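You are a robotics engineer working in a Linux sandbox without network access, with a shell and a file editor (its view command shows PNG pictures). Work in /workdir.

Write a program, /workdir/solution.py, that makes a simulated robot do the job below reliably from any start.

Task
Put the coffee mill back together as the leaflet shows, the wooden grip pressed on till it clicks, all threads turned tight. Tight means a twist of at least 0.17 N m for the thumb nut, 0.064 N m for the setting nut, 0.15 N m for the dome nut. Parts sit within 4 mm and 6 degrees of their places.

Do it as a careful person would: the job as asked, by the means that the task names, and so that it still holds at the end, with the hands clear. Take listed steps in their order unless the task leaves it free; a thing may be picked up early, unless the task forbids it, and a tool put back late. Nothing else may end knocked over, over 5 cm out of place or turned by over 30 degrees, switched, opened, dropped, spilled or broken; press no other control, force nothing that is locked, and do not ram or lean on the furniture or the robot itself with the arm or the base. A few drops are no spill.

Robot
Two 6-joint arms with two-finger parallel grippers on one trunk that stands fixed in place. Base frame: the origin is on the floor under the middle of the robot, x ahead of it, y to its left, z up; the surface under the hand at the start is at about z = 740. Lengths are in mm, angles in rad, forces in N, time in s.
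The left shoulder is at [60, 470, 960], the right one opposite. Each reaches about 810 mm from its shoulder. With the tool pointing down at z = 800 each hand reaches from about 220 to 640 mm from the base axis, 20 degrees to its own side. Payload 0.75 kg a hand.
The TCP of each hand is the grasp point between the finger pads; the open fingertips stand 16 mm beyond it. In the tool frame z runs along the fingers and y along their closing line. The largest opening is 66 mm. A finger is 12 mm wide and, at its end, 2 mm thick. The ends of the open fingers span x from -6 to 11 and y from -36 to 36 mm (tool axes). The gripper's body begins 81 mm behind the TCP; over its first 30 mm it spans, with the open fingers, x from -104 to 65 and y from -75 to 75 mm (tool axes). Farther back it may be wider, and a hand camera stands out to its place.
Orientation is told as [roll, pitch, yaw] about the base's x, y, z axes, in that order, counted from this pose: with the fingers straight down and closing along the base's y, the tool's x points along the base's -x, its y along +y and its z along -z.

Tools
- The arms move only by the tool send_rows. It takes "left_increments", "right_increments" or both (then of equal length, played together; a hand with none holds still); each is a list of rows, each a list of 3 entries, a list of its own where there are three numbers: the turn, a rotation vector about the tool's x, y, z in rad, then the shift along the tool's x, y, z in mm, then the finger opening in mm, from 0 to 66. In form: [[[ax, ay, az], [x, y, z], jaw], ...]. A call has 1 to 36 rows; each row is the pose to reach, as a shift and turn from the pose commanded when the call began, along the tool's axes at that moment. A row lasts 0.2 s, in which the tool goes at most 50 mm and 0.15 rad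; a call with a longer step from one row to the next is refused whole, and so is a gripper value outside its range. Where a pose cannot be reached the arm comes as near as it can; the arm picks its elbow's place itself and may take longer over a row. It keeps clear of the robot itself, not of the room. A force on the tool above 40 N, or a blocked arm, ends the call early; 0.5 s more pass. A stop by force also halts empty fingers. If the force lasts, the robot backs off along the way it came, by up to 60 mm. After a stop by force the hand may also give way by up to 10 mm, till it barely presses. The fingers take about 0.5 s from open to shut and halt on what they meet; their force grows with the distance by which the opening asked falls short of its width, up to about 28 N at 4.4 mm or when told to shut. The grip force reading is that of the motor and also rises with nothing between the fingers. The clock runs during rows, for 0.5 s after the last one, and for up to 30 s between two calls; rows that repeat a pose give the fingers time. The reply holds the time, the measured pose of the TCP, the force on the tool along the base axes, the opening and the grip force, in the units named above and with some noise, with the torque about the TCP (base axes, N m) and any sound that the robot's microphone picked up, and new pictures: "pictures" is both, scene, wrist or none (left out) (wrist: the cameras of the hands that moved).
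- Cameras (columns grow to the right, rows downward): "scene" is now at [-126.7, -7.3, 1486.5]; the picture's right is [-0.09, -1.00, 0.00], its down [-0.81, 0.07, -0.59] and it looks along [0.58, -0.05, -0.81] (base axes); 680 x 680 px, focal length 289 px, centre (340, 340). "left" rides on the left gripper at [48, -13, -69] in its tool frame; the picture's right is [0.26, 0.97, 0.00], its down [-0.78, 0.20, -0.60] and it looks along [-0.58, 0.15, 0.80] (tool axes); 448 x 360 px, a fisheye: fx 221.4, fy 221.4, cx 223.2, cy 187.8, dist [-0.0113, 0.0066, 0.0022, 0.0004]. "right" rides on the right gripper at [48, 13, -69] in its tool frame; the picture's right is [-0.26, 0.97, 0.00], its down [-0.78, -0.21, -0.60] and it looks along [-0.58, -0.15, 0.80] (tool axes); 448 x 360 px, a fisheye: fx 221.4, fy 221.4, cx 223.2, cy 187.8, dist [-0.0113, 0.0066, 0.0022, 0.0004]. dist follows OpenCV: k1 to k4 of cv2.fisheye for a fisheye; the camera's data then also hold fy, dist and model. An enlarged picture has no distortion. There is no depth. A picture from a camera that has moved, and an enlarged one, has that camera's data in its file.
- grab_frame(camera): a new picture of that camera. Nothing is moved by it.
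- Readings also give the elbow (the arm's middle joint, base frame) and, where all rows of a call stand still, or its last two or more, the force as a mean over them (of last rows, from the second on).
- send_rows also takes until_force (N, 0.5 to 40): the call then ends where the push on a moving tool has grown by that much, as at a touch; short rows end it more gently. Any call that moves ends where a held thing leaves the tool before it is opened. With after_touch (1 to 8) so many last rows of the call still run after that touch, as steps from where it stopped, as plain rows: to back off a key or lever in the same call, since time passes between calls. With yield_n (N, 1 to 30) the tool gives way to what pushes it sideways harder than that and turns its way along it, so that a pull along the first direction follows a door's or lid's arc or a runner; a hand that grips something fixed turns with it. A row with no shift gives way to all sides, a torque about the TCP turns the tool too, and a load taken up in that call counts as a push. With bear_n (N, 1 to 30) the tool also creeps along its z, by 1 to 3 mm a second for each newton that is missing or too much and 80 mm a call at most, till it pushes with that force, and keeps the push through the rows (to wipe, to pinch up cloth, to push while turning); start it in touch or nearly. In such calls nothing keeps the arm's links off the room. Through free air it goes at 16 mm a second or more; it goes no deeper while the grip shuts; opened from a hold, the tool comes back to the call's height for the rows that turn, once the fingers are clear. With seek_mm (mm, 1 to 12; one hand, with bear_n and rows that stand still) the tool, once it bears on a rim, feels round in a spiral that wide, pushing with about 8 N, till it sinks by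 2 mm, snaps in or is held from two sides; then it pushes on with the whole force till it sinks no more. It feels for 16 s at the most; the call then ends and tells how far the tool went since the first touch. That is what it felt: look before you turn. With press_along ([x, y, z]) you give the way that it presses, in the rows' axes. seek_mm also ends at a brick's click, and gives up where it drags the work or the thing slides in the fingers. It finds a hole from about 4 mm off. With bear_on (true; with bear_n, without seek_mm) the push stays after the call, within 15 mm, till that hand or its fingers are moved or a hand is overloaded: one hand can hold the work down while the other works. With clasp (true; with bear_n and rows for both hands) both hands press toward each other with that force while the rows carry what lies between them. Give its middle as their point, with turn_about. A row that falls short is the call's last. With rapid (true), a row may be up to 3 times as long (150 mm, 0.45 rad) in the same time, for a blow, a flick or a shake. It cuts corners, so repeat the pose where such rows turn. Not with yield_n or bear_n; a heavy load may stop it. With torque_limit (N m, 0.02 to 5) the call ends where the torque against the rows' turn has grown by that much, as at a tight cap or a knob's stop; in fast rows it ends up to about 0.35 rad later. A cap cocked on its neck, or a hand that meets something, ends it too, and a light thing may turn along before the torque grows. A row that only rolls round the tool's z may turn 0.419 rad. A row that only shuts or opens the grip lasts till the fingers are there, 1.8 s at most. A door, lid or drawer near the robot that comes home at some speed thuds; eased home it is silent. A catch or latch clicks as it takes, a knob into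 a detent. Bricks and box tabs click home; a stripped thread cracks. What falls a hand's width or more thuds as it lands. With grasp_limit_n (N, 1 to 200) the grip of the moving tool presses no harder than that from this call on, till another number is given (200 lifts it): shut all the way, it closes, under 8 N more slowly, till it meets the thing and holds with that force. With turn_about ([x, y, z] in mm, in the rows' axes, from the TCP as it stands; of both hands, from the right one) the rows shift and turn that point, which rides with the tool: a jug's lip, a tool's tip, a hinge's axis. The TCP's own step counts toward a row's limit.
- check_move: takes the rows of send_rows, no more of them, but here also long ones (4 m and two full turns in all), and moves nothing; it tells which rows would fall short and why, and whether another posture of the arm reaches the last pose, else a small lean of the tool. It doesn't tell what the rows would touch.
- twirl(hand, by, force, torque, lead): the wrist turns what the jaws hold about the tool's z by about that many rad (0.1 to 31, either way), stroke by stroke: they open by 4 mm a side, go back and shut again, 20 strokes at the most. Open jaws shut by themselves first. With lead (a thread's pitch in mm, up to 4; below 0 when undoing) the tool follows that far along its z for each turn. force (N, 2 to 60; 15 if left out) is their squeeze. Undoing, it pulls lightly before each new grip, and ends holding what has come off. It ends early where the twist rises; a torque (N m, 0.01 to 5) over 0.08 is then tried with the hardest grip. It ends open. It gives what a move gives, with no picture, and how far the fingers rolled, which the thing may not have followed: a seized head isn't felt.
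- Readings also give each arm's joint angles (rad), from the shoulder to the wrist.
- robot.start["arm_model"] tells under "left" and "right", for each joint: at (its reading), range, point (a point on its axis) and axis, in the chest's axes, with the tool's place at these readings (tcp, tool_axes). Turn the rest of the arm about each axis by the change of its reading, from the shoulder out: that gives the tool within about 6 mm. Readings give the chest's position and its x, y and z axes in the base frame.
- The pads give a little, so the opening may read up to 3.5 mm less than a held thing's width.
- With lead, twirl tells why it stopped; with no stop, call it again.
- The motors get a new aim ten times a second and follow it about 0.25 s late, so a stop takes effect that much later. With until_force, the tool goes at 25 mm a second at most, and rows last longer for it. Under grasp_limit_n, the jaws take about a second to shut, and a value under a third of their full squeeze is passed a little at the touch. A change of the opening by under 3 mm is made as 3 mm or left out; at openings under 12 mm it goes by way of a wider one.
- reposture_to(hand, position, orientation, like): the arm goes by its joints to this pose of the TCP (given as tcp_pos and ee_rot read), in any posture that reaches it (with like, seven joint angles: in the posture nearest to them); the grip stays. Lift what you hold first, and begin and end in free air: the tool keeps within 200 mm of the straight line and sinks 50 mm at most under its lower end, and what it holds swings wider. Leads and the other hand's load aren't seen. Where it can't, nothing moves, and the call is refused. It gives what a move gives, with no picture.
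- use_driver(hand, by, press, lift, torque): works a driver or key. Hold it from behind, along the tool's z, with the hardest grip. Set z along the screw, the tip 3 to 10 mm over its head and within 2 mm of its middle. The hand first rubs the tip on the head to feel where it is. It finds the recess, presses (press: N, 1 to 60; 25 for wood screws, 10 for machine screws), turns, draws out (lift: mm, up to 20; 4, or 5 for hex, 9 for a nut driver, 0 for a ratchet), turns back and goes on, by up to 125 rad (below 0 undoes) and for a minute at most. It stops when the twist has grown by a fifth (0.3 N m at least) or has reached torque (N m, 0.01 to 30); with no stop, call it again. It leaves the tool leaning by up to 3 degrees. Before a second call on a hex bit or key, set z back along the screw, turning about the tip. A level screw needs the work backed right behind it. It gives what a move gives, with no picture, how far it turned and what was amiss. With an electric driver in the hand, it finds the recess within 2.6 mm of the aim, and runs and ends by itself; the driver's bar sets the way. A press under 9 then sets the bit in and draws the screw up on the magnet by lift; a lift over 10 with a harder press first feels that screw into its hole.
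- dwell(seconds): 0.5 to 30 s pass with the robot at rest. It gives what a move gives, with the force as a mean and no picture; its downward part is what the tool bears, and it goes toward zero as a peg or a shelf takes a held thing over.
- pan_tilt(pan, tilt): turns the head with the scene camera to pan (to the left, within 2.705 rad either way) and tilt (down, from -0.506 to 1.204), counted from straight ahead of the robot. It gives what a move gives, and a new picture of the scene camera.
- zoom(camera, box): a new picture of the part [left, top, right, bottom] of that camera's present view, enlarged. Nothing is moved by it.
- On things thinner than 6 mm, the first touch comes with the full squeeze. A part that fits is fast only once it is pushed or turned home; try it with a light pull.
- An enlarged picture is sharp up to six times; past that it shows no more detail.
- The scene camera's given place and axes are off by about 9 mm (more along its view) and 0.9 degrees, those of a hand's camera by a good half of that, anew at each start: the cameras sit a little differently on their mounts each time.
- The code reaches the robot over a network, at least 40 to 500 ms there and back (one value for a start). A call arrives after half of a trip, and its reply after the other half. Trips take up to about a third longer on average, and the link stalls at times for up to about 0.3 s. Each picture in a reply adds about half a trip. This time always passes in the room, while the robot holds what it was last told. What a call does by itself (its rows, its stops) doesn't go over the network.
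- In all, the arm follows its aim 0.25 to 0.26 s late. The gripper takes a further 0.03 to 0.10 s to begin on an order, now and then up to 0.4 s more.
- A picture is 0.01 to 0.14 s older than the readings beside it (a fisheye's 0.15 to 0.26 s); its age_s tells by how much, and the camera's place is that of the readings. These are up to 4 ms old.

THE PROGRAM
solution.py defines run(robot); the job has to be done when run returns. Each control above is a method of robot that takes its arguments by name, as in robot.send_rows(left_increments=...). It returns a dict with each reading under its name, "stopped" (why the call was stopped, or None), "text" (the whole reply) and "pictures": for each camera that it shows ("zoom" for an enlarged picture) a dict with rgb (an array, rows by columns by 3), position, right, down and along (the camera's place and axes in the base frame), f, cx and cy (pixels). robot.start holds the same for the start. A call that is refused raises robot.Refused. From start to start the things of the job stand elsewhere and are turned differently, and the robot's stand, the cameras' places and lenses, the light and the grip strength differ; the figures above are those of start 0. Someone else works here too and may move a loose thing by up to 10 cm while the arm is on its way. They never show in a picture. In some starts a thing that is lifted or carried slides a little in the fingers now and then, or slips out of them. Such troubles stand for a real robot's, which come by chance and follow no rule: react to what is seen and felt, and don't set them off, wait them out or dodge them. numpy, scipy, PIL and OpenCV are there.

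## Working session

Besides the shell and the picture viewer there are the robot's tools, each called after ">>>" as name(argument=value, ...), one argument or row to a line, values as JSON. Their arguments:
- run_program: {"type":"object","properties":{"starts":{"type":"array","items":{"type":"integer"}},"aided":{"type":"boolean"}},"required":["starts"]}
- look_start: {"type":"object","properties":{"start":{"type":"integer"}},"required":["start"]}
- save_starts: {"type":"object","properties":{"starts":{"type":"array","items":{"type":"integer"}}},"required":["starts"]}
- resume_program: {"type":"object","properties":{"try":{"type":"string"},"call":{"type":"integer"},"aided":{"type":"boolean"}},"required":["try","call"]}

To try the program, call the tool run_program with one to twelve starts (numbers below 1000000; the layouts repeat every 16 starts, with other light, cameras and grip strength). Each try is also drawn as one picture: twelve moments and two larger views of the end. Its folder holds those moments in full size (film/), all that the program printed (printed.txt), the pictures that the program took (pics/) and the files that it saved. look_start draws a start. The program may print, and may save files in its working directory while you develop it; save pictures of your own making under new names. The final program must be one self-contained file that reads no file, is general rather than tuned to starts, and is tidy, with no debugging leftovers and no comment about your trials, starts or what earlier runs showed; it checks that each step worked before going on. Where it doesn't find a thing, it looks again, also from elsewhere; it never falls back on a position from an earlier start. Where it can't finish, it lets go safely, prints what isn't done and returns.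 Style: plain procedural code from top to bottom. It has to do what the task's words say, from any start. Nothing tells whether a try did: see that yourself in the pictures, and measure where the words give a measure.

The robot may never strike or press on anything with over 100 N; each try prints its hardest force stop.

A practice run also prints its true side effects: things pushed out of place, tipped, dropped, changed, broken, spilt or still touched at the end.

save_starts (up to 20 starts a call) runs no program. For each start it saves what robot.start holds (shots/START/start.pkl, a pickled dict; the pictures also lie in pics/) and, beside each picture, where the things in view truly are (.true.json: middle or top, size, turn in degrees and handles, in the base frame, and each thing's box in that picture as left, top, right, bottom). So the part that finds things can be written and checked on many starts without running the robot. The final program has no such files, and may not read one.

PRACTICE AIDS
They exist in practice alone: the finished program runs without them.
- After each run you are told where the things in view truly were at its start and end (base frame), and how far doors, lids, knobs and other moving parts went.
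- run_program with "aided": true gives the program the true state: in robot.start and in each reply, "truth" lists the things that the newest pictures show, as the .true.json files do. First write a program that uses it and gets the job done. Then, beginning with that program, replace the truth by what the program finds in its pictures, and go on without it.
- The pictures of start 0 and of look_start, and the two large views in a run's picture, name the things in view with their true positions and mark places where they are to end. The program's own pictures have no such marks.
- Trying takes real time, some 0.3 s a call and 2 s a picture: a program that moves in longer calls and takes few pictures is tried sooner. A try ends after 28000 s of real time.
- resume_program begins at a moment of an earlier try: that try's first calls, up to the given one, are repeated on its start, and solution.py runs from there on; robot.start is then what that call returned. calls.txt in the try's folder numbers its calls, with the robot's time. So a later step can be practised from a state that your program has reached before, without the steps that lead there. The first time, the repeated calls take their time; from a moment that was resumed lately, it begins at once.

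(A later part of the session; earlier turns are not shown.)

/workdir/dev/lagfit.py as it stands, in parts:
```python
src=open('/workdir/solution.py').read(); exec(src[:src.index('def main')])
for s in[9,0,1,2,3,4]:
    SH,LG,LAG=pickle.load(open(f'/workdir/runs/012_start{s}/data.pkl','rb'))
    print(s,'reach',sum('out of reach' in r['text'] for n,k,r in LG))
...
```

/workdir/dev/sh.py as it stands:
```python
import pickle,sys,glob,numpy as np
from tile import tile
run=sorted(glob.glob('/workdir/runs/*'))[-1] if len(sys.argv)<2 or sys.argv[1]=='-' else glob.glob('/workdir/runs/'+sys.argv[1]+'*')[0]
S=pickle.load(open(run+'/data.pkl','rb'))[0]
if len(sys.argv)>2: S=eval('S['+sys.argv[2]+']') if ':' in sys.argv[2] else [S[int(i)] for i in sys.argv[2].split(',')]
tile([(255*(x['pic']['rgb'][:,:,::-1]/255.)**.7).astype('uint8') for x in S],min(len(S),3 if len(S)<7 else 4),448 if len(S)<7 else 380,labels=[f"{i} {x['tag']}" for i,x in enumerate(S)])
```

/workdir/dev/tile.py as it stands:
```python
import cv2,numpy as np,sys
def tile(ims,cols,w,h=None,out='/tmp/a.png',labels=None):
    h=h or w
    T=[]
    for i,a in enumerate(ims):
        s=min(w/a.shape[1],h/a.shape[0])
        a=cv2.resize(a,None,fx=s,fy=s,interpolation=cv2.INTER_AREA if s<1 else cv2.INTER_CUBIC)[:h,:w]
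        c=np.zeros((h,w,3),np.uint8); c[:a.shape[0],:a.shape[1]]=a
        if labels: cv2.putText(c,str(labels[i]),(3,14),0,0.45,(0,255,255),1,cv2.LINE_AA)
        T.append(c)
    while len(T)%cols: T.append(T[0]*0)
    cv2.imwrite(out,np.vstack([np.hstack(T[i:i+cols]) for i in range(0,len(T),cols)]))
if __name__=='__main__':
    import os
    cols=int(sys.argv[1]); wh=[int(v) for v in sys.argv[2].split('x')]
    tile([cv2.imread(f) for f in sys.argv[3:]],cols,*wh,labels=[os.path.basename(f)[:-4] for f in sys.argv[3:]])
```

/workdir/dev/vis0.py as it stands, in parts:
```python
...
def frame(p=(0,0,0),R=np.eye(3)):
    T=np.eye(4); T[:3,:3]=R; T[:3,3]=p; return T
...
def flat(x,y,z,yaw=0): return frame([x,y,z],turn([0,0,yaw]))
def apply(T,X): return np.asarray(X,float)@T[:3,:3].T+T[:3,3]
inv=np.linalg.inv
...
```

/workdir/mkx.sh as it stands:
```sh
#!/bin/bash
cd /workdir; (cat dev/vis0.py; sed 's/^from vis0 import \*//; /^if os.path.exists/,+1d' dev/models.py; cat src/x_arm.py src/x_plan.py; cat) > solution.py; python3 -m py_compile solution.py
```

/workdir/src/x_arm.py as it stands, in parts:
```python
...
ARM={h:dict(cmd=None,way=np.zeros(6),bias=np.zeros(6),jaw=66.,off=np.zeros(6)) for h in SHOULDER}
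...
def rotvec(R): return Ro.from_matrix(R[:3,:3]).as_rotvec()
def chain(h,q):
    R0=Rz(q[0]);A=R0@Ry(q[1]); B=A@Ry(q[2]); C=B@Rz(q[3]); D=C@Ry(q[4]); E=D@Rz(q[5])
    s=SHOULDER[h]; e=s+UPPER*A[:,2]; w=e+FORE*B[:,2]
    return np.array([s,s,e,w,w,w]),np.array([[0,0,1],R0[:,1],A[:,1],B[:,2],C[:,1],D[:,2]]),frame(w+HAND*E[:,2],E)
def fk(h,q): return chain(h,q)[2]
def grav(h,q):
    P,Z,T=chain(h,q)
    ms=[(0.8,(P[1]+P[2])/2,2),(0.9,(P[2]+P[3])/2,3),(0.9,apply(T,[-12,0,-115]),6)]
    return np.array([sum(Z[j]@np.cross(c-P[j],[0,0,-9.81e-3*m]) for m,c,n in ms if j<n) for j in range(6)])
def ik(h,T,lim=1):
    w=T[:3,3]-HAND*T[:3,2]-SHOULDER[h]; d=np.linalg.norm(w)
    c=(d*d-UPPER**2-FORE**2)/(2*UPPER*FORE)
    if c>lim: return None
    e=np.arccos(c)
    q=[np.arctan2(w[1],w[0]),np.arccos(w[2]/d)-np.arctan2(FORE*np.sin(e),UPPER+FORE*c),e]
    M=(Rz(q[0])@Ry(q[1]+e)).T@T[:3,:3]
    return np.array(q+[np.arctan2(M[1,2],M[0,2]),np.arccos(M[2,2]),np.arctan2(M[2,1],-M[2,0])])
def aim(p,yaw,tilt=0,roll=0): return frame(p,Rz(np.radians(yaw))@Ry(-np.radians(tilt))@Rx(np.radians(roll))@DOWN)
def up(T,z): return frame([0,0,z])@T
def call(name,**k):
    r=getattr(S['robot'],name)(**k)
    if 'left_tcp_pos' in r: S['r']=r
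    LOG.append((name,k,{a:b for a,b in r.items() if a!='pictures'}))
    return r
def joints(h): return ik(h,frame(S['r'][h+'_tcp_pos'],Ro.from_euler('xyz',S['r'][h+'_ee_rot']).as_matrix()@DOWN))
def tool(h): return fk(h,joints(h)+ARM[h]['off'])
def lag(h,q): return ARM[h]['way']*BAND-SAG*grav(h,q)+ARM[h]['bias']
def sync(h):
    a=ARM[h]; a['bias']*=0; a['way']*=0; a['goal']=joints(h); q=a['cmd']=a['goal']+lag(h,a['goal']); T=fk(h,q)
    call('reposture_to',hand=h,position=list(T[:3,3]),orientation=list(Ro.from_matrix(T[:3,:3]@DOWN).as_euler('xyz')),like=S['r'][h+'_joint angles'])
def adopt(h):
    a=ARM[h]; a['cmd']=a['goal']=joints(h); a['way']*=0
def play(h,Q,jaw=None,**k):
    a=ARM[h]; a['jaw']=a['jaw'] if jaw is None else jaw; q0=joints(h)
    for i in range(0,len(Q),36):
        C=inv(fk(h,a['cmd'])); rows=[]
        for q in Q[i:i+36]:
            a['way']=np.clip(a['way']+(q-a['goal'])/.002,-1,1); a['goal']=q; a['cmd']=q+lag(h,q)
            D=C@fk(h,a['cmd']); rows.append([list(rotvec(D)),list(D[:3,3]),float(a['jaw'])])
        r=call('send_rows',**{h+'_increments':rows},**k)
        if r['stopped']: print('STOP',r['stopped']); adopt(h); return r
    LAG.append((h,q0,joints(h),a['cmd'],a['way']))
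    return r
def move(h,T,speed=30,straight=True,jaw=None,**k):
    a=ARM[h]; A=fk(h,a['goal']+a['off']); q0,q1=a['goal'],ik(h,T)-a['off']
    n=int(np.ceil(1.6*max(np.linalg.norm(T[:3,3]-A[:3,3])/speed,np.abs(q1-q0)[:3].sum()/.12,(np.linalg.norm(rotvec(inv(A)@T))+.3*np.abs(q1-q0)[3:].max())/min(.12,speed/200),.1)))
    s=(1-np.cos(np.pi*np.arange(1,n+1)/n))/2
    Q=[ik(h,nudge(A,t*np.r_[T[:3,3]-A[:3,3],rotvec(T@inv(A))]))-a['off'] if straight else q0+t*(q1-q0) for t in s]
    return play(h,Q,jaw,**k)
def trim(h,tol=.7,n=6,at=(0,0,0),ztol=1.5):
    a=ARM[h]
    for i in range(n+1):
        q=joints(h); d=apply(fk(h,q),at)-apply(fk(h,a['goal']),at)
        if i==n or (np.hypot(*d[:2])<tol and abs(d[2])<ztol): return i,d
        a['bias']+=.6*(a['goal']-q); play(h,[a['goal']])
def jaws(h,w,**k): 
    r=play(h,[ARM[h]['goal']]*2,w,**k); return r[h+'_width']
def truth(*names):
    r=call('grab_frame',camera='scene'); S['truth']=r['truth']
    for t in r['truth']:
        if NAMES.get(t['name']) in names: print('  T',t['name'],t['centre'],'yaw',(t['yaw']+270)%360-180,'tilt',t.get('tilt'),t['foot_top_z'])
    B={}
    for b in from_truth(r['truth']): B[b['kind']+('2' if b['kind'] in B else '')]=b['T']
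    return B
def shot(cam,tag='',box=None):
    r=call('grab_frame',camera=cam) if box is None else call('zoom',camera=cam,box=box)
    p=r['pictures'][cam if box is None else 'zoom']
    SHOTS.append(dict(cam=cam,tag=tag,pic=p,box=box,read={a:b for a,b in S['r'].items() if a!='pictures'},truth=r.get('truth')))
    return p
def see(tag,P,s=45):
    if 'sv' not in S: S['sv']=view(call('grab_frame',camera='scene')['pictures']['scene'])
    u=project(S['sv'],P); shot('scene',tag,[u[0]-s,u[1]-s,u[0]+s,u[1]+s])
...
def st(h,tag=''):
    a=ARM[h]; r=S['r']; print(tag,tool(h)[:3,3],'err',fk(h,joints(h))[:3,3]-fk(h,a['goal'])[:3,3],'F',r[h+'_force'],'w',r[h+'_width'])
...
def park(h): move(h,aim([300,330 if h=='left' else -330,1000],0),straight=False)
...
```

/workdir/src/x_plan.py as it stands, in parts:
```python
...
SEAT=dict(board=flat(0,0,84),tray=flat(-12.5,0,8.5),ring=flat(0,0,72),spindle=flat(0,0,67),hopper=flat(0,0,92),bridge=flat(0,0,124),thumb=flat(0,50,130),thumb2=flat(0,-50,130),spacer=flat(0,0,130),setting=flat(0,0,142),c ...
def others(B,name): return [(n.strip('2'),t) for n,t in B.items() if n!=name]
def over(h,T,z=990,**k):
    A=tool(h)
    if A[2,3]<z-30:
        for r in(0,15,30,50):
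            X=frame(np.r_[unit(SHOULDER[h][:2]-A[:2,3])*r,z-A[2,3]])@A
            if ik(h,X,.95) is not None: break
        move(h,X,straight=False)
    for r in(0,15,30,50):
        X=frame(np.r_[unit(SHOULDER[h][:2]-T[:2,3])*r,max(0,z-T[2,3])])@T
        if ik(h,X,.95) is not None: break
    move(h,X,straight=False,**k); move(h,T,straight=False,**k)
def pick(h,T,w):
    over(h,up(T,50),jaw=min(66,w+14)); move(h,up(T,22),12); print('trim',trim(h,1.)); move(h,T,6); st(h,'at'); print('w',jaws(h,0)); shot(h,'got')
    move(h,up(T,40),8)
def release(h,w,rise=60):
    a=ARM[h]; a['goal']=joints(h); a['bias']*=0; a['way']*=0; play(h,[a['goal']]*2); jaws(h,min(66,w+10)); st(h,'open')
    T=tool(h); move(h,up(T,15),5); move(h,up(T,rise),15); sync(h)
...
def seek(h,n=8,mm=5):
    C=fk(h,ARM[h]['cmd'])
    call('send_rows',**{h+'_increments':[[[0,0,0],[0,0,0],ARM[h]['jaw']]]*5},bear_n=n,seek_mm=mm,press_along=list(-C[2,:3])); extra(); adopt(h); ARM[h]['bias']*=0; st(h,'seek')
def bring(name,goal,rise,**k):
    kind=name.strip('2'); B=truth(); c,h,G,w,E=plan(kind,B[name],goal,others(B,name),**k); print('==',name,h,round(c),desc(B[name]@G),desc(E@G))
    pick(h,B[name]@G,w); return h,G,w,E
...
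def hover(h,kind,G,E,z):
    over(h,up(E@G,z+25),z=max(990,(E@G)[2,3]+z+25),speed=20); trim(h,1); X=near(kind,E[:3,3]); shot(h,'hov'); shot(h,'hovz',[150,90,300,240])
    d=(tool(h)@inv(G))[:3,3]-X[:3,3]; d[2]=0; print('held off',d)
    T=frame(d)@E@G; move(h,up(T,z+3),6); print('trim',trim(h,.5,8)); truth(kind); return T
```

>>> run_program(
  starts=[9],
  aided=true,
)

```text
start 9: the program ran to its end; ended at 159 s after 132 calls; force stops 0; side effects: none; picture: runs/013_start9/film.png
truly, at the start (base frame, mm): mill case middle [648.0, -47.0, 812.0], turned -96.0 degrees; grounds tray middle [482.0, 36.0, 757.0], turned -108.0 degrees; top board middle [643.0, 123.0, 754.0], turned -80.0 degrees; burr ring middle [573.0, -170.0, 752.0], turned -111.0 degrees; burr spindle middle [566.0, -247.0, 797.0], turned -126.0 degrees; red hopper middle [679.0, -197.0, 756.0], turned -91.0 degrees; iron bridge middle [411.0, -118.0, 753.0], turned -78.0 degrees; white spacer middle [441.0, 122.0, 746.0], turned -88.0 degrees; mill crank middle [358.0, -128.0, 761.0], turned -78.0 degrees; brass collar middle [517.0, -272.0, 744.0], turned -97.0 degrees; thumb nut middle [371.0, 39.0, 746.0], turned -59.0 degrees; thumb nut middle [438.0, 173.0, 746.0], turned -93.0 degrees; setting nut middle [540.0, 234.0, 745.0], turned -55.0 degrees; dome nut middle [446.0, -229.0, 749.0], turned -98.0 degrees; wooden grip middle [543.0, -333.0, 759.0], turned -68.0 degrees; red wound bobbin middle [390.0, -810.0, 746.0], turned -90.0 degrees
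truly, at the end (base frame, mm): mill case middle [648.0, -47.0, 812.0], turned -96.0 degrees; grounds tray middle [482.0, 36.0, 757.0], turned -108.0 degrees; top board middle [643.0, 123.0, 754.0], turned -80.0 degrees; burr ring middle [573.0, -170.0, 752.0], turned -111.0 degrees; burr spindle middle [566.0, -247.0, 797.0], turned -126.0 degrees; red hopper middle [679.0, -197.0, 756.0], turned -91.0 degrees; iron bridge middle [411.0, -118.0, 753.0], turned -78.0 degrees; white spacer middle [441.0, 122.0, 746.0], turned -88.0 degrees; mill crank middle [358.0, -128.0, 761.0], turned -78.0 degrees; brass collar middle [517.0, -272.0, 744.0], turned -97.0 degrees; thumb nut middle [371.0, 39.0, 746.0], turned -59.0 degrees; thumb nut middle [438.0, 173.0, 746.0], turned -93.0 degrees; setting nut middle [540.0, 234.0, 745.0], turned -55.0 degrees; dome nut middle [446.0, -229.0, 749.0], turned -98.0 degrees; wooden grip middle [543.0, -333.0, 759.0], turned -68.0 degrees; bridge rest middle [385.0, -123.0, 745.0], turned -78.0 degrees
0 [ 0.3  0.  -0.3] [0.41 0.23 0.99 3.   0.92 0.38] [-1.2 -0.  -0.2 -0.1  0.4  0.2  0.3  0.1 -0.1 -0.2 -0.3  0.3  0.3  0.4] [-0.  -0.1 -0.1  0.5  0.3  0.2  0.1 -0.1 -0.1  0.   0.  -0.5 -0.3  0.1]
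0 [ 0.    0.35 -0.15] [0.26 0.3  0.63 1.7  0.73 0.58] [ 0.7 -0.3 -0.3  0.1 -0.  -0.   0.3  0.  -0.3 -0.1 -0.1 -0.1 -0.1  0.3] [-0.1 -0.3 -0.5 -0.  -0.2 -0.4  0.1  0.5  0.4  0.3  0.1 -0.1 -0.3  0.4]
0.01 [ 0.3  0.  -0.3] [0.61 0.74 0.74 4.36 2.5  1.23] [ 1.1  0.2  0.3  0.9  0.3 -0.   0.2 -0.5  0.4 -0.6 -0.6 -0.6  0.1 -1.2] [ 1.7 -0.2 -0.   1.3 -0.4 -0.1 -0.9 -0.6 -0.7 -0.5 -0.5  0.2  0.9 -0.2]
0.01 [ 0.    0.35 -0.15] [0.25 0.21 0.45 1.12 0.8  0.77] [-0.4 -0.4 -0.3  0.   0.1  0.1  0.1  0.3  0.3  0.2  0.2  0.4 -0.3 -0.2] [ 0.1 -0.2 -0.2  0.4  0.3  0.1 -0.1  0.3  0.1 -0.2  0.1 -0.2 -0.2 -0.2]
0.03 [ 0.3  0.  -0.3] [0.58 0.81 0.77 4.42 2.5  1.9 ] [ 0.6  0.1  1.  -0.5 -0.4  0.5  0.5  0.6  0.4 -0.9 -0.3 -0.3 -0.7 -0.6] [ 1.5 -0.4  0.3 -1.3 -1.3  0.4  0.4 -0.2 -0.1 -1.   1.3  0.2 -0.   0.6]
0.03 [ 0.    0.35 -0.15] [0.44 0.57 0.45 3.37 1.86 2.7 ] [ 0.5  0.9 -0.1  0.1 -0.2 -0.   0.2  0.2 -0.7 -0.3 -0.7 -0.1 -0.3  0.4] [-0.5 -0.8 -0.1 -0.5 -0.1  0.8  0.1  1.  -0.4 -0.6 -0.1  0.   0.4  1. ]
0.1 [ 0.3  0.  -0.3] [0.5  0.29 0.44 2.71 1.6  1.92] [-0.8 -1.2 -0.3  0.8  0.5  0.2  0.4  0.2 -0.   0.6  0.3 -0.2 -0.2 -0. ] [ 0.5 -0.3 -0.5  0.4  0.3  0.3 -0.1 -0.  -0.1  0.1 -0.  -0.4  0.1  0.1]
0.1 [ 0.    0.35 -0.15] [0.72 0.34 0.28 2.71 1.66 2.71] [ 1.2  0.7  1.4  1.  -0.5 -0.8 -0.4 -0.5 -0.4  0.  -0.1 -0.6 -0.8 -0.3] [ 0.3 -0.1 -0.2  0.2  0.1  0.3 -0.4 -0.2 -0.2  0.1  0.9 -0.2 -0.3 -0.2]
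```

```bash
cd /workdir && python3 - <<'E'
s=open('src/x_arm.py').read()
i=s.index('def lag('); j=s.index('def sync')
s=s[:i]+'''def lag(h,q):
    g=grav(h,q)
    return (ARM[h]['way']*[4,3+1.25*abs(g[1]),8,2.6,2.1,5]-g*[0,2.45,2.75,10,6,0])/1000+ARM[h]['bias']
def rebase(h):
    a=ARM[h]; a['goal']=joints(h); a['bias']+=a['cmd']-a['goal']-lag(h,a['goal'])
'''+s[j:]
i=s.index('def trim('); j=s.index('def jaws')
s=s[:i]+'''def trim(h,T,tol=.7,n=6,at=(0,0,10)):
    a=ARM[h]
    for i in range(n+1):
        P,Z,X=chain(h,joints(h)+a['off']); d=np.r_[apply(T,at)-apply(X,at),rotvec(T@inv(X))]
        if i==n or (np.hypot(*d[:2])<tol and abs(d[5])*40<tol): return i,(-d*[1,1,1,57,57,57]).round(1)
        W=np.array([1,1,0,10,10,60]); free=[0,3,4,5]; dq=np.zeros(6)
        J=(np.hstack([np.cross(Z,apply(X,at)-P),Z])*W)[free]; dq[free]=np.linalg.solve(J@J.T+np.diag([300,30,30,30]),J@(d*W))
        play(h,[a['goal']+.8*dq])
'''+s[j:]
open('src/x_arm.py','w').write(s)
s=open('src/x_plan.py').read()
s=s.replace("move(h,up(T,22),12); print('trim',trim(h,1.)); move(h,T,6); st(h,'at');","move(h,up(T,22),12); print('trim',trim(h,up(T,22),1.)); rebase(h); move(h,up(T,5),8); rebase(h); move(h,T,6); print('at',trim(h,T,1,0));")
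s=s.replace("speed=20); trim(h,1);","speed=20);").replace("move(h,up(T,z+3),6); print('trim',trim(h,.5,8));","rebase(h); move(h,up(T,z+3),6); print('trim',trim(h,up(T,z+3),.4,8));")
s=s.replace("def over(h,T,z=990,**k):\n","def over(h,T,z=990,**k):\n    ARM[h]['bias']*=0\n")
open('src/x_plan.py','w').write(s)
E
./mkx.sh <<'E'
def main():
    park('left'); park('right'); call('pan_tilt',pan=-0.06,tilt=0.87)
    h,G,w,E=bring('case',flat(262,0,740,np.pi/2),70); st(h); truth('case'); T=fk(h,ARM[h]['goal']+ARM[h]['off'])
    rebase(h); move(h,up(T,20),10); st(h); truth('case'); rebase(h); print(ARM[h]['bias']*1000)
    move(h,up(frame([40,0,0])@E@G,70),15); st(h); rebase(h); move(h,up(E@G,50),10); rebase(h); move(h,up(E@G,20),10); rebase(h); print(ARM[h]['bias']*1000);truth('case')
    move(h,up(E@G,-12),5); st(h); truth('case'); release(h,w,90); truth('case'); over(h,aim([300,-330,1000],0))
    C=truth()['case']; print('call',len(LOG))
    h,G,w,E=bring('board',C@SEAT['board'],70); truth('board')
    T=hover(h,'board',G,E,60); print('call',len(LOG)); rebase(h)
    move(h,up(T,48),3); st(h,'down'); truth('board'); see('b',C[:3,3]+[0,0,100],60)
    if tool(h)[2,3]-T[2,3]>54: seek(h); truth('board','case')
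    see('b',C[:3,3]+[0,0,100],60); see('rest',[643,123,740],30)
E
```

```text
(no output)
```

>>> run_program(
  starts=[9],
  aided=true,
)

```text
start 9: the program ran to its end; ended at 114 s after 65 calls; force stops 0; side effects: mill board is still touched; picture: runs/014_start9/film.png
truly, at the start (base frame, mm): mill case middle [648.0, -47.0, 812.0], turned -96.0 degrees; grounds tray middle [482.0, 36.0, 757.0], turned -108.0 degrees; top board middle [643.0, 123.0, 754.0], turned -80.0 degrees; burr ring middle [573.0, -170.0, 752.0], turned -111.0 degrees; burr spindle middle [566.0, -247.0, 797.0], turned -126.0 degrees; red hopper middle [679.0, -197.0, 756.0], turned -91.0 degrees; iron bridge middle [411.0, -118.0, 753.0], turned -78.0 degrees; white spacer middle [441.0, 122.0, 746.0], turned -88.0 degrees; mill crank middle [358.0, -128.0, 761.0], turned -78.0 degrees; brass collar middle [517.0, -272.0, 744.0], turned -97.0 degrees; thumb nut middle [371.0, 39.0, 746.0], turned -59.0 degrees; thumb nut middle [438.0, 173.0, 746.0], turned -93.0 degrees; setting nut middle [540.0, 234.0, 745.0], turned -55.0 degrees; dome nut middle [446.0, -229.0, 749.0], turned -98.0 degrees; wooden grip middle [543.0, -333.0, 759.0], turned -68.0 degrees; red wound bobbin middle [390.0, -810.0, 746.0], turned -90.0 degrees
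truly, at the end (base frame, mm): mill case middle [265.0, 4.0, 812.0], turned 1.0 degrees; grounds tray middle [353.0, 118.0, 757.0], turned -141.0 degrees; top board middle [266.0, 3.0, 879.0], turned -179.0 degrees; burr ring middle [573.0, -170.0, 752.0], turned -111.0 degrees; burr spindle middle [566.0, -247.0, 797.0], turned -126.0 degrees; red hopper middle [679.0, -197.0, 756.0], turned -91.0 degrees; iron bridge middle [411.0, -118.0, 753.0], turned -78.0 degrees; white spacer middle [441.0, 122.0, 746.0], turned -88.0 degrees; mill crank middle [358.0, -128.0, 761.0], turned -78.0 degrees; brass collar middle [517.0, -272.0, 744.0], turned -97.0 degrees; thumb nut middle [365.0, 39.0, 746.0], turned -34.0 degrees; thumb nut middle [438.0, 173.0, 746.0], turned -93.0 degrees; setting nut middle [540.0, 234.0, 745.0], turned -55.0 degrees; dome nut middle [446.0, -229.0, 749.0], turned -98.0 degrees; wooden grip middle [543.0, -333.0, 759.0], turned -68.0 degrees; bridge rest middle [385.0, -123.0, 745.0], turned -78.0 degrees
== case right 107 az84/t50 az-180/t50
trim (0, array([ 0.1,  0. , -0.6, -0.2,  0.1, -0. ]))
at (0, array([-0.3,  1.1, -0.6,  0.2, -0. ,  0.2]))
w 7.6
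 [590.  -50.3 839.4] err [ -5.1  -2.7 -30.6] F [11.8, 6.2, -11.1] w 7.6
  T mill case [640.0, -51.0, 819.0] yaw -6.0 tilt 3 [742.0, 895.0]
STOP stopped in row 9 (right hand): the arm was blocked; the commanded pose is now the measured one
 [587.5 -52.6 841.9] err [0. 0. 0.] F [1.5, 1.1, -2.3] w 7.6
  T mill case [637.0, -53.0, 819.0] yaw -6.0 tilt 5 [740.0, 899.0]
[ 0.  25.8 11.5 -5.   0.8  0. ]
 [309.1 -55.5 886.4] err [  0.6  -2.9 -13.5] F [8.0, 8.2, -7.2] w 7.6
[-2.9  8.4 14.4 15.2  7.7 -7.5]
  T mill case [260.0, 1.0, 836.0] yaw 90.0 tilt 2 [762.0, 910.0]
 [268.5 -51.7 829.2] err [ 0.   1.4 11. ] F [-2.0, -3.7, 9.8] w 8.0
  T mill case [260.0, 2.0, 812.0] yaw 90.0 tilt 0 [740.0, 884.0]
open [272.4 -47.4 832.1] err [3.9 4.4 2.8] F [1.0, 0.9, -2.2] w 17.9
  T mill case [265.0, 4.0, 812.0] yaw 91.0 tilt 0 [740.0, 884.0]
call 35
== board left 82 az10/t35 az-89/t35
trim (0, array([-0.6,  0.3, -5. ,  0.2,  0.4,  0.2]))
at (0, array([-0.3, -0.3,  0.1,  0. , -0. , -0. ]))
w 39.9
  T top board [640.0, 122.0, 788.0] yaw 10.0 tilt 1 [783.0, 794.0]
  T top board [264.0, 3.0, 911.0] yaw -89.0 tilt 0 [907.0, 916.0]
held off [0.7 0.5 0. ]
trim (6, array([-0.1, -0.4, -4. ,  0.2,  0. , -0.1]))
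  T top board [264.0, 4.0, 887.0] yaw -90.0 tilt 0 [882.0, 891.0]
call 59
down [307.9   8.  896.8] err [ 1.2 -1.1  3.6] F [-0.1, 0.0, 1.4] w 39.9
  T top board [266.0, 3.0, 879.0] yaw -89.0 tilt 0 [875.0, 884.0]
```

```bash
cd /workdir
cat > dev/lagshow.py <<'E'
import sys,glob
src=open('/workdir/solution.py').read(); exec(src[:src.index('def main')])
SH,LG,LAG=pickle.load(open(glob.glob('/workdir/runs/'+sys.argv[1]+'*')[0]+'/data.pkl','rb'))
for h,q0,q,c,w in LAG[int(sys.argv[2]):]:
    ARM[h]['way']=w; r=c-q-lag(h,q)
    print(h[0],fk(h,q)[:3,3].round(),((q-q0)*1000).round().astype(int),w,(r*1000).round().astype(int),fk(h,q)[:3,3]-fk(h,q+r)[:3,3])
E
python3 dev/lagshow.py 014 2
```

```text
r [579. -52. 978.] [  -45  1138 -1405   766  -180 -1660] [-1.  1. -1.  1. -1. -1.] [-3 -4  3  3  4  0] [-0.2  1.8 -1.6]
r [588. -44. 872.] [   2  144   77   85 -159 -174] [ 1.  1.  1.  1. -1. -1.] [-1  6 -5  0  4 -4] [0.1 0.3 2.1]
r [588. -44. 841.] [  0  46  11  22 -31 -50] [ 1.  1.  1.  1. -1. -1.] [-1 -3  6  6 -2 -7] [ 0.2  0.  -0.6]
r [586. -44. 826.] [  0  17  20  28 -26 -44] [ 0.7  1.   1.   1.  -1.  -1. ] [-1  4 -5  1  2  0] [-0.6  0.3  0.8]
r [586. -43. 819.] [  0  20 -16   4   1  -5] [ 0.4  1.  -1.   0.9 -1.  -1. ] [-2 -1  1 -3 -1  5] [-0.9  1.4  0.1]
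r [587. -43. 819.] [-1  0  1  0 -3 -1] [ 0.4  1.  -1.   0.9 -1.  -1. ] [-1 -1  0 -3  2  6] [-0.1  0.8 -0. ]
r [583. -47. 829.] [  0 -19 -11 -45  51  76] [ 0.4 -1.  -1.  -1.   1.   1. ] [ -1 -41  -6   2  -1   1] [ -5.8  -2.4 -29.9]
r [307. -58. 878.] [ 325  -98   66 -195  956 -946] [ 1. -1.  1. -1.  1. -1.] [  0   8   1  14  12 -10] [3.  0.8 1.2]
r [267. -55. 872.] [  55 -125  265    4 -158  -80] [ 1. -1.  1.  1. -1. -1.] [-2  6  7 18 15 -9] [3.5 1.7 0.4]
r [266. -56. 846.] [ -1  42  13  -2 -40 -38] [-0.  1.  1. -1. -1. -1.] [-3  8 14 15  8 -7] [3.8 3.1 3.9]
r [266. -56. 821.] [ -2  41   9   0 -41 -34] [-0.  0.  0. -0. -0. -0.] [ -4  42  22   3  -8 -12] [ 5.7  8.7 22.9]
r [270. -54. 822.] [  1   4 -21 -14   2   6] [0. 0. 0. 0. 0. 0.] [-1 -4 21 14 -2 -6] [4.  1.8 0.9]
r [270. -52. 824.] [-1 -2 -1 12 -4  0] [0. 0. 0. 0. 0. 0.] [ 0 -1 22  2  3 -6] [3.9 4.5 2.9]
r [274. -46. 850.] [  1 -40 -26   1  24  22] [ 0.2 -1.  -1.   0.5  1.   1. ] [-1 14 24  2 -1 -5] [ 4.6  5.6 10.8]
r [273. -46. 923.] [  1 -99 -64  26 130 102] [ 0. -0. -0.  0.  0.  0.] [-1 -4 17  6  3  3] [2.5 2.5 0.7]
r [274. -44. 981.] [   1  -20 -156   46  140  120] [ 0. -1. -1.  1.  1.  1.] [ -1 -10  16  -1  -9  -4] [ 0.3  0.9 -0.5]
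r [ 305. -334. 1000.] [ -331 -1045  1259  -711  -697  2661] [-1. -1.  1. -1. -1.  1.] [ 0 -1  2  4  2 -1] [ 1.2 -0.1  0.2]
r [ 305. -334. 1000.] [0 0 0 0 0 1] [-1. -1.  1. -1. -1.  1.] [ 0 -1  2  4  2 -2] [ 1.2 -0.2  0.2]
l [636. 159. 986.] [  -91  1144 -1524   437   -44  -293] [-1.  1. -1.  1. -1. -1.] [  0 -28  37   1  -9  -6] [ 2.9 -1.9 -5. ]
l [631. 161. 816.] [   0   78  419  125 -434 -263] [-1.  1.  1.  1. -1. -1.] [  0 -10   3   4   0  -4] [-0.7 -0.2 -5.3]
l [631. 161. 789.] [  0  49   0  27 -38 -41] [-1.  1.  1.  1. -1. -1.] [  0 -12   8   2  -5  -1] [-0.5  0.3 -5. ]
l [631. 160. 777.] [ -1  18   8  16 -33 -25] [-0.9  1.   1.   1.  -1.  -1. ] [  1 -10   5   4   0   2] [-1.  -0.8 -4.8]
l [631. 161. 772.] [ 0 11 -4  8 -2 -5] [-0.4  1.  -1.   1.  -1.  -1. ] [ 2 -9  5  3 -1  3] [-1.3 -1.1 -4.6]
l [632. 160. 772.] [-1  3 -8  1  7 -2] [-0.4  1.  -1.   1.  -1.  -1. ] [  3 -13  12   2  -8   5] [-0.8 -1.2 -4.2]
l [629. 162. 807.] [  0 -73  17 -38  54  61] [-0.4 -1.   0.1 -1.   1.   1. ] [  3 -13  -2   4  -5  -3] [-3.7  0.  -9.3]
l [629. 162. 987.] [  -2 -120 -378 -136  444  273] [-1. -1. -1. -1.  1.  1.] [  2   0 -11   0   5   6] [-1.  -0.8 -4. ]
l [307.   8. 986.] [-336 -589 1004 -890 -473 1636] [-1. -1.  1. -1. -1.  1.] [  0 -10   4  -2   1  10] [ 0.9 -1.  -3.5]
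l [306.   9. 928.] [   1   64  111 -102 -156  141] [-1.  1.  1. -1. -1.  1.] [-1 -4  1  8  0 -6] [-0.3 -0.5 -1.6]
l [307.   9. 907.] [  0  32  26 -37 -49  47] [-0.3  1.   1.  -1.  -1.   1. ] [ 1 -8  4  6 -3 -1] [-0.6 -1.2 -2.2]
l [306.  10. 905.] [0 1 4 0 0 2] [ 0.2  1.   1.   0.3 -0.1  0.9] [ 1 -9  1  9 -1 -3] [-1.4 -0.7 -3.8]
l [307.  11. 905.] [-1  0  0 12 -1 -6] [ 0.3  1.   1.   0.2 -1.   1. ] [ 2 -8  0 -3 -4  5] [-1.7  0.4 -4.7]
l [307.  10. 905.] [  1   3   0 -16  -6  18] [ 0.1  1.   1.  -1.  -1.   1. ] [  1 -11   0   8  -3  -8] [-1.8 -0.3 -5.3]
l [308.  10. 905.] [ 0  0  0  4 -3 -5] [ 0.6  1.   1.  -0.8 -0.3 -1. ] [  2 -11   0   4   2  -7] [-1.2 -0.6 -5.1]
l [306.  11. 903.] [  0   1  -1   7  12 -22] [ 0.8  1.   1.  -1.   1.  -1. ] [  3 -12   1  -4  -6  14] [-2.4  0.5 -6.5]
l [307.  10. 904.] [  0   1   0 -10  -8  25] [ 0.5  1.   1.  -1.  -1.   1. ] [  2 -13   1   5  -5   2] [-2.3 -0.1 -6.4]
l [308.   9. 896.] [  0  12  12 -24 -30  30] [ 0.9  1.   1.  -1.  -1.   1. ] [ 3 -9  7 -4 -6  8] [-1.2 -1.1 -2.8]
```

```bash
cd /workdir && python3 - <<'E'
s=open('src/x_arm.py').read()
s=s.replace("W=np.array([1,1,0,10,10,60])","d[5]*=abs(d[5])>.008; W=np.array([1,1,0,10,10,60])").replace("abs(d[5])*40<tol","abs(d[5])<.012").replace("+.8*dq","+.6*dq")
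s=s.replace("        if r['stopped']: print","        if 'out of reach' in r['text']: print('REACH',[l for l in r['text'].split('\\n') if 'reach' in l])\n        if r['stopped']: print")
open('src/x_arm.py','w').write(s)
s=open('src/x_plan.py').read()
s=s.replace("ik(h,X,.95)","ik(h,X,.85)").replace("(0,15,30,50)","(0,15,30,50,70)")
s=s.replace("a['bias']*=0; a['way']*=0; play(h,[a['goal']]*2); jaws(h,min(66,w+10)); st(h,'open')","a['bias']*=0; a['way']*=0; play(h,[a['goal']]*2); jaws(h,min(66,w+10)); rebase(h)")
s+='''
def lower(h,T,z0):
    for z in np.linspace(z0,0,int(z0/15)+2)[1:]:
        move(h,up(T,z-(4 if z==0 else 0)),4); st(h,f'  z{z:.0f}')
def put(name,entry,stop=False,**k):
    kind=name.strip('2'); B=truth(); C=B['case']; goal=C@SEAT[name]
    if kind in('spacer','setting','crank','collar','dome'): goal[:2,3]=B['spindle'][:2,3]
    h,G,w,E=bring(name,goal,70,**k); T=hover(h,kind,G,E,entry); print('call',len(LOG)); rebase(h)
    z=max(entry-9,-3); move(h,up(T,z),3); st(h,'down')
    if tool(h)[2,3]-T[2,3]>entry-3: seek(h); truth(kind,'case')
    if stop: return h,T
    lower(h,T,max(z,1)); truth(kind); release(h,w,70); truth(kind,'case'); shot(h,name); print('call',len(LOG)); return h,T
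def away(h): over(h,aim([300,330 if h=='left' else -330,1000],0))
'''
open('src/x_plan.py','w').write(s)
E
./mkx.sh <<'E'
def main():
    h='left'; T=tool(h); lower(h,up(T,-51),51); truth('board'); release(h,41.6,70); truth('board','case'); away(h)
    put('ring',20,drop=4.5); put('spindle',30); put('hopper',6); put('bridge',56); away('right'); see('x',[265,0,850],50)
E
```

```text
(no output)
```

>>> resume_program(
  try="014_start9",
  call=65,
  aided=true,
)

```text
start 9: the program ran to its end; ended at 396 s after 172 calls; force stops 0; side effects: none; picture: runs/015_start9/film.png
truly, at the start (base frame, mm): mill case middle [648.0, -47.0, 812.0], turned -96.0 degrees; grounds tray middle [482.0, 36.0, 757.0], turned -108.0 degrees; top board middle [643.0, 123.0, 754.0], turned -80.0 degrees; burr ring middle [573.0, -170.0, 752.0], turned -111.0 degrees; burr spindle middle [566.0, -247.0, 797.0], turned -126.0 degrees; red hopper middle [679.0, -197.0, 756.0], turned -91.0 degrees; iron bridge middle [411.0, -118.0, 753.0], turned -78.0 degrees; white spacer middle [441.0, 122.0, 746.0], turned -88.0 degrees; mill crank middle [358.0, -128.0, 761.0], turned -78.0 degrees; brass collar middle [517.0, -272.0, 744.0], turned -97.0 degrees; thumb nut middle [371.0, 39.0, 746.0], turned -59.0 degrees; thumb nut middle [438.0, 173.0, 746.0], turned -93.0 degrees; setting nut middle [540.0, 234.0, 745.0], turned -55.0 degrees; dome nut middle [446.0, -229.0, 749.0], turned -98.0 degrees; wooden grip middle [543.0, -333.0, 759.0], turned -68.0 degrees; red wound bobbin middle [390.0, -810.0, 746.0], turned -90.0 degrees
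truly, at the end (base frame, mm): mill case middle [267.0, 3.0, 812.0], turned 1.0 degrees; grounds tray middle [353.0, 118.0, 757.0], turned -141.0 degrees; top board middle [266.0, 2.0, 829.0], turned -179.0 degrees; burr ring middle [611.0, -102.0, 752.0], turned -110.0 degrees; burr spindle middle [264.0, 5.0, 867.0], turned -105.0 degrees; red hopper middle [260.0, 19.0, 849.0], turned -19.0 degrees; iron bridge middle [272.0, -54.0, 836.0], turned -172.0 degrees; white spacer middle [441.0, 122.0, 746.0], turned -88.0 degrees; mill crank middle [358.0, -128.0, 761.0], turned -78.0 degrees; brass collar middle [517.0, -272.0, 744.0], turned -97.0 degrees; thumb nut middle [365.0, 39.0, 746.0], turned -34.0 degrees; thumb nut middle [438.0, 173.0, 746.0], turned -93.0 degrees; setting nut middle [540.0, 234.0, 745.0], turned -55.0 degrees; dome nut middle [446.0, -229.0, 749.0], turned -98.0 degrees; wooden grip middle [543.0, -333.0, 759.0], turned -68.0 degrees; blue xylophone bar middle [445.0, 440.0, 745.0], turned -92.0 degrees
rray([-0.4, -0.6, -5.5, -0.8,  0.4,  0. ]))
  T burr spindle [266.0, 3.0, 895.0] yaw 1.0 tilt 1 [839.0, 952.0]
call 77
down [268.3   3.5 930. ] err [0.1 1.5 3.9] F [2.7, 8.0, -0.7] w 6.5
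  z10 [268.    2.4 918.4] err [-0.3  0.4  2.8] F [-0.8, -0.7, -0.2] w 6.5
  z0 [268.7   3.4 905.2] err [0.4 1.4 4.2] F [0.6, 0.6, 0.1] w 6.5
  T burr spindle [267.0, 6.0, 868.0] yaw 1.0 tilt 1 [811.0, 925.0]
  T mill case [267.0, 3.0, 812.0] yaw 91.0 tilt 0 [740.0, 884.0]
  T burr spindle [267.0, 7.0, 867.0] yaw 1.0 tilt 0 [810.0, 923.0]
call 88
== hopper right 34 az-61/t27 az1/t27
trim (3, array([-0.6,  0.7, -2.8, -0. ,  0.1, -0.2]))
at (0, array([-1. ,  1. , -1.9,  0.1,  0.1, -0. ]))
w 2.3
  T red hopper [266.0, 3.0, 884.0] yaw 64.0 tilt 2 [866.0, 902.0]
held off [1.  0.7 0. ]
trim (8, array([-0.3,  0.6, -1.7,  0. ,  0.1, -0. ]))
  T red hopper [266.0, 4.0, 861.0] yaw 64.0 tilt 2 [843.0, 878.0]
call 117
down [270.4 -36.4 862.4] err [-0.3  1.   2.3] F [1.0, 1.0, 2.1] w 2.3
  z0 [270.2 -37.  861.6] err [-0.6  0.4  2.5] F [0.2, 0.6, 1.6] w 2.3
  T red hopper [265.0, 4.0, 852.0] yaw 65.0 tilt 2 [834.0, 869.0]
  T mill case [267.0, 3.0, 812.0] yaw 91.0 tilt 0 [740.0, 884.0]
  T red hopper [266.0, 9.0, 849.0] yaw 63.0 tilt 0 [833.0, 865.0]
call 127
== bridge right 67 az-258/t0 az1/t0
trim (5, array([-0.3,  0.5, -4.1,  0.3, -0.2, -0. ]))
at (0, array([ 0.8,  0.3,  1.4,  0.3, -0.4,  0. ]))
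w 17.5
  T iron bridge [264.0, 4.0, 945.0] yaw -90.0 tilt 1 [941.0, 949.0]
held off [ 3.5 -0.3  0. ]
trim (1, array([ 0.2, -0.2,  1.6,  0.1, -0. ,  0.2]))
  T iron bridge [268.0, 3.0, 929.0] yaw -89.0 tilt 1 [925.0, 933.0]
call 153
down [271.8   4.3 935.1] err [ 1.3  1.6 11.1] F [-0.3, -1.1, 10.5] w 17.5
    ['t: 372.5', 'the right tool went since the first touch: [-2.4, -4.1, 0.1]', 'stops so far: 1']
seek [269.7   0.1 935.3] err [0. 0. 0.] F [3.2, 4.9, 8.3] w 17.5
  T mill case [267.0, 3.0, 812.0] yaw 91.0 tilt 0 [740.0, 884.0]
  T iron bridge [266.0, 1.0, 926.0] yaw -90.0 tilt 2 [923.0, 930.0]
  z35 [269.    5.8 934.6] err [-1.5  3.2 22.3] F [-0.8, -4.3, 17.7] w 17.5
  z24 [269.4   7.1 916.7] err [-1.1  4.4 16.2] F [1.6, 3.7, 8.9] w 12.5
  z12 [270.4  10.5 910.9] err [-0.2  7.9 22.1] F [2.1, 3.6, 20.1] w 10.6
  z0 [271.1  11.  900.2] err [ 0.5  8.4 27.1] F [1.8, 1.9, 21.0] w 8.4
  T iron bridge [267.0, 6.0, 919.0] yaw -89.0 tilt 99 [908.0, 930.0]
  T mill case [267.0, 3.0, 812.0] yaw 91.0 tilt 0 [740.0, 884.0]
  T iron bridge [272.0, -54.0, 836.0] yaw -82.0 tilt 180 [833.0, 839.0]
call 168
```

```bash
cd /workdir && head -52 runs/015_start9/printed.txt; cd dev; python3 sh.py 015
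```

```text
  z38 [308.6   7.2 888.7] err [ 0.7 -0.8  4.9] F [0.4, 2.3, 8.5] w 39.9
  z26 [310.1   4.1 887.1] err [ 2.2 -3.9 16.1] F [-2.8, 7.9, 18.1] w 39.9
  z13 [312.2   0.4 885.3] err [ 4.2 -7.6 27. ] F [-3.6, 9.7, 24.8] w 40.3
  z0 [308.5   5.9 843. ] err [ 0.6 -2.1  1.5] F [0.9, -1.8, 2.4] w 39.9
  T top board [266.0, 3.0, 839.0] yaw -89.0 tilt 8 [824.0, 853.0]
  T mill case [267.0, 3.0, 812.0] yaw 91.0 tilt 0 [740.0, 884.0]
  T top board [266.0, 3.0, 829.0] yaw -89.0 tilt 0 [825.0, 833.0]
== ring right 94 az-216/t-24 az1/t-24
trim (0, array([-0.4,  0.5,  0. ,  0.1, -0.2,  0.1]))
at (0, array([-0.3,  0.4, -0.3,  0.2, -0.1, -0.2]))
w 0.0
  T burr ring [611.0, -102.0, 752.0] yaw -20.0 tilt 0 [740.0, 765.0]
held off [-343.   104.3    0. ]
trim (1, array([ 0. , -0. ,  2. ,  0.1,  0. , -0.1]))
  T burr ring [611.0, -102.0, 752.0] yaw -20.0 tilt 0 [740.0, 765.0]
call 39
down [-74.5 107.5 859.2] err [-0.3  0.1 -0.1] F [0.3, 1.8, 2.1] w 0.0
REACH ["right hand out of reach, approached as far as the arm can: row 4 (row 4: the arm would meet the robot's body; short by 6.0 mm and 0.0 rad)"]
  z0 [-74.9 105.9 850.2] err [-0.6 -1.3  5.9] F [0.3, -1.2, 0.6] w 0.0
  T burr ring [611.0, -102.0, 752.0] yaw -20.0 tilt 0 [740.0, 765.0]
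  T mill case [267.0, 3.0, 812.0] yaw 91.0 tilt 0 [740.0, 884.0]
  T burr ring [611.0, -102.0, 752.0] yaw -20.0 tilt 0 [740.0, 765.0]
call 49
== spindle right 16 az24/t0 az61/t0
trim (0, array([ 0. , -0. , -1.3, -0.1, -0.1,  0. ]))
at (0, array([-0.4,  1. ,  0.3,  0.5, -0.1,  0.1]))
w 6.5
  T burr spindle [267.0, 2.0, 923.0] yaw 1.0 tilt 0 [866.0, 979.0]
held off [ 1.2 -1.   0. ]
trim (8, array([-0.4, -0.6, -5.5, -0.8,  0.4,  0. ]))
  T burr spindle [266.0, 3.0, 895.0] yaw 1.0 tilt 1 [839.0, 952.0]
call 77
down [268.3   3.5 930. ] err [0.1 1.5 3.9] F [2.7, 8.0, -0.7] w 6.5
  z10 [268.    2.4 918.4] err [-0.3  0.4  2.8] F [-0.8, -0.7, -0.2] w 6.5
  z0 [268.7   3.4 905.2] err [0.4 1.4 4.2] F [0.6, 0.6, 0.1] w 6.5
  T burr spindle [267.0, 6.0, 868.0] yaw 1.0 tilt 1 [811.0, 925.0]
  T mill case [267.0, 3.0, 812.0] yaw 91.0 tilt 0 [740.0, 884.0]
  T burr spindle [267.0, 7.0, 867.0] yaw 1.0 tilt 0 [810.0, 923.0]
call 88
== hopper right 34 az-61/t27 az1/t27
trim (3, array([-0.6,  0.7, -2.8, -0. ,  0.1, -0.2]))
at (0, array([-1. ,  1. , -1.9,  0.1,  0.1, -0. ]))
w 2.3
  T red hopper [266.0, 3.0, 884.0] yaw 64.0 tilt 2 [866.0, 902.0]
held off [1.  0.7 0. ]
trim (8, array([-0.3,  0.6, -1.7,  0. ,  0.1, -0. ]))
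  T red hopper [266.0, 4.0, 861.0] yaw 64.0 tilt 2 [843.0, 878.0]
call 117
down [270.4 -36.4 862.4] err [-0.3  1.   2.3] F [1.0, 1.0, 2.1] w 2.3
  z0 [270.2 -37.  861.6] err [-0.6  0.4  2.5] F [0.2, 0.6, 1.6] w 2.3
  T red hopper [265.0, 4.0, 852.0] yaw 65.0 tilt 2 [834.0, 869.0]
  T mill case [267.0, 3.0, 812.0] yaw 91.0 tilt 0 [740.0, 884.0]
```

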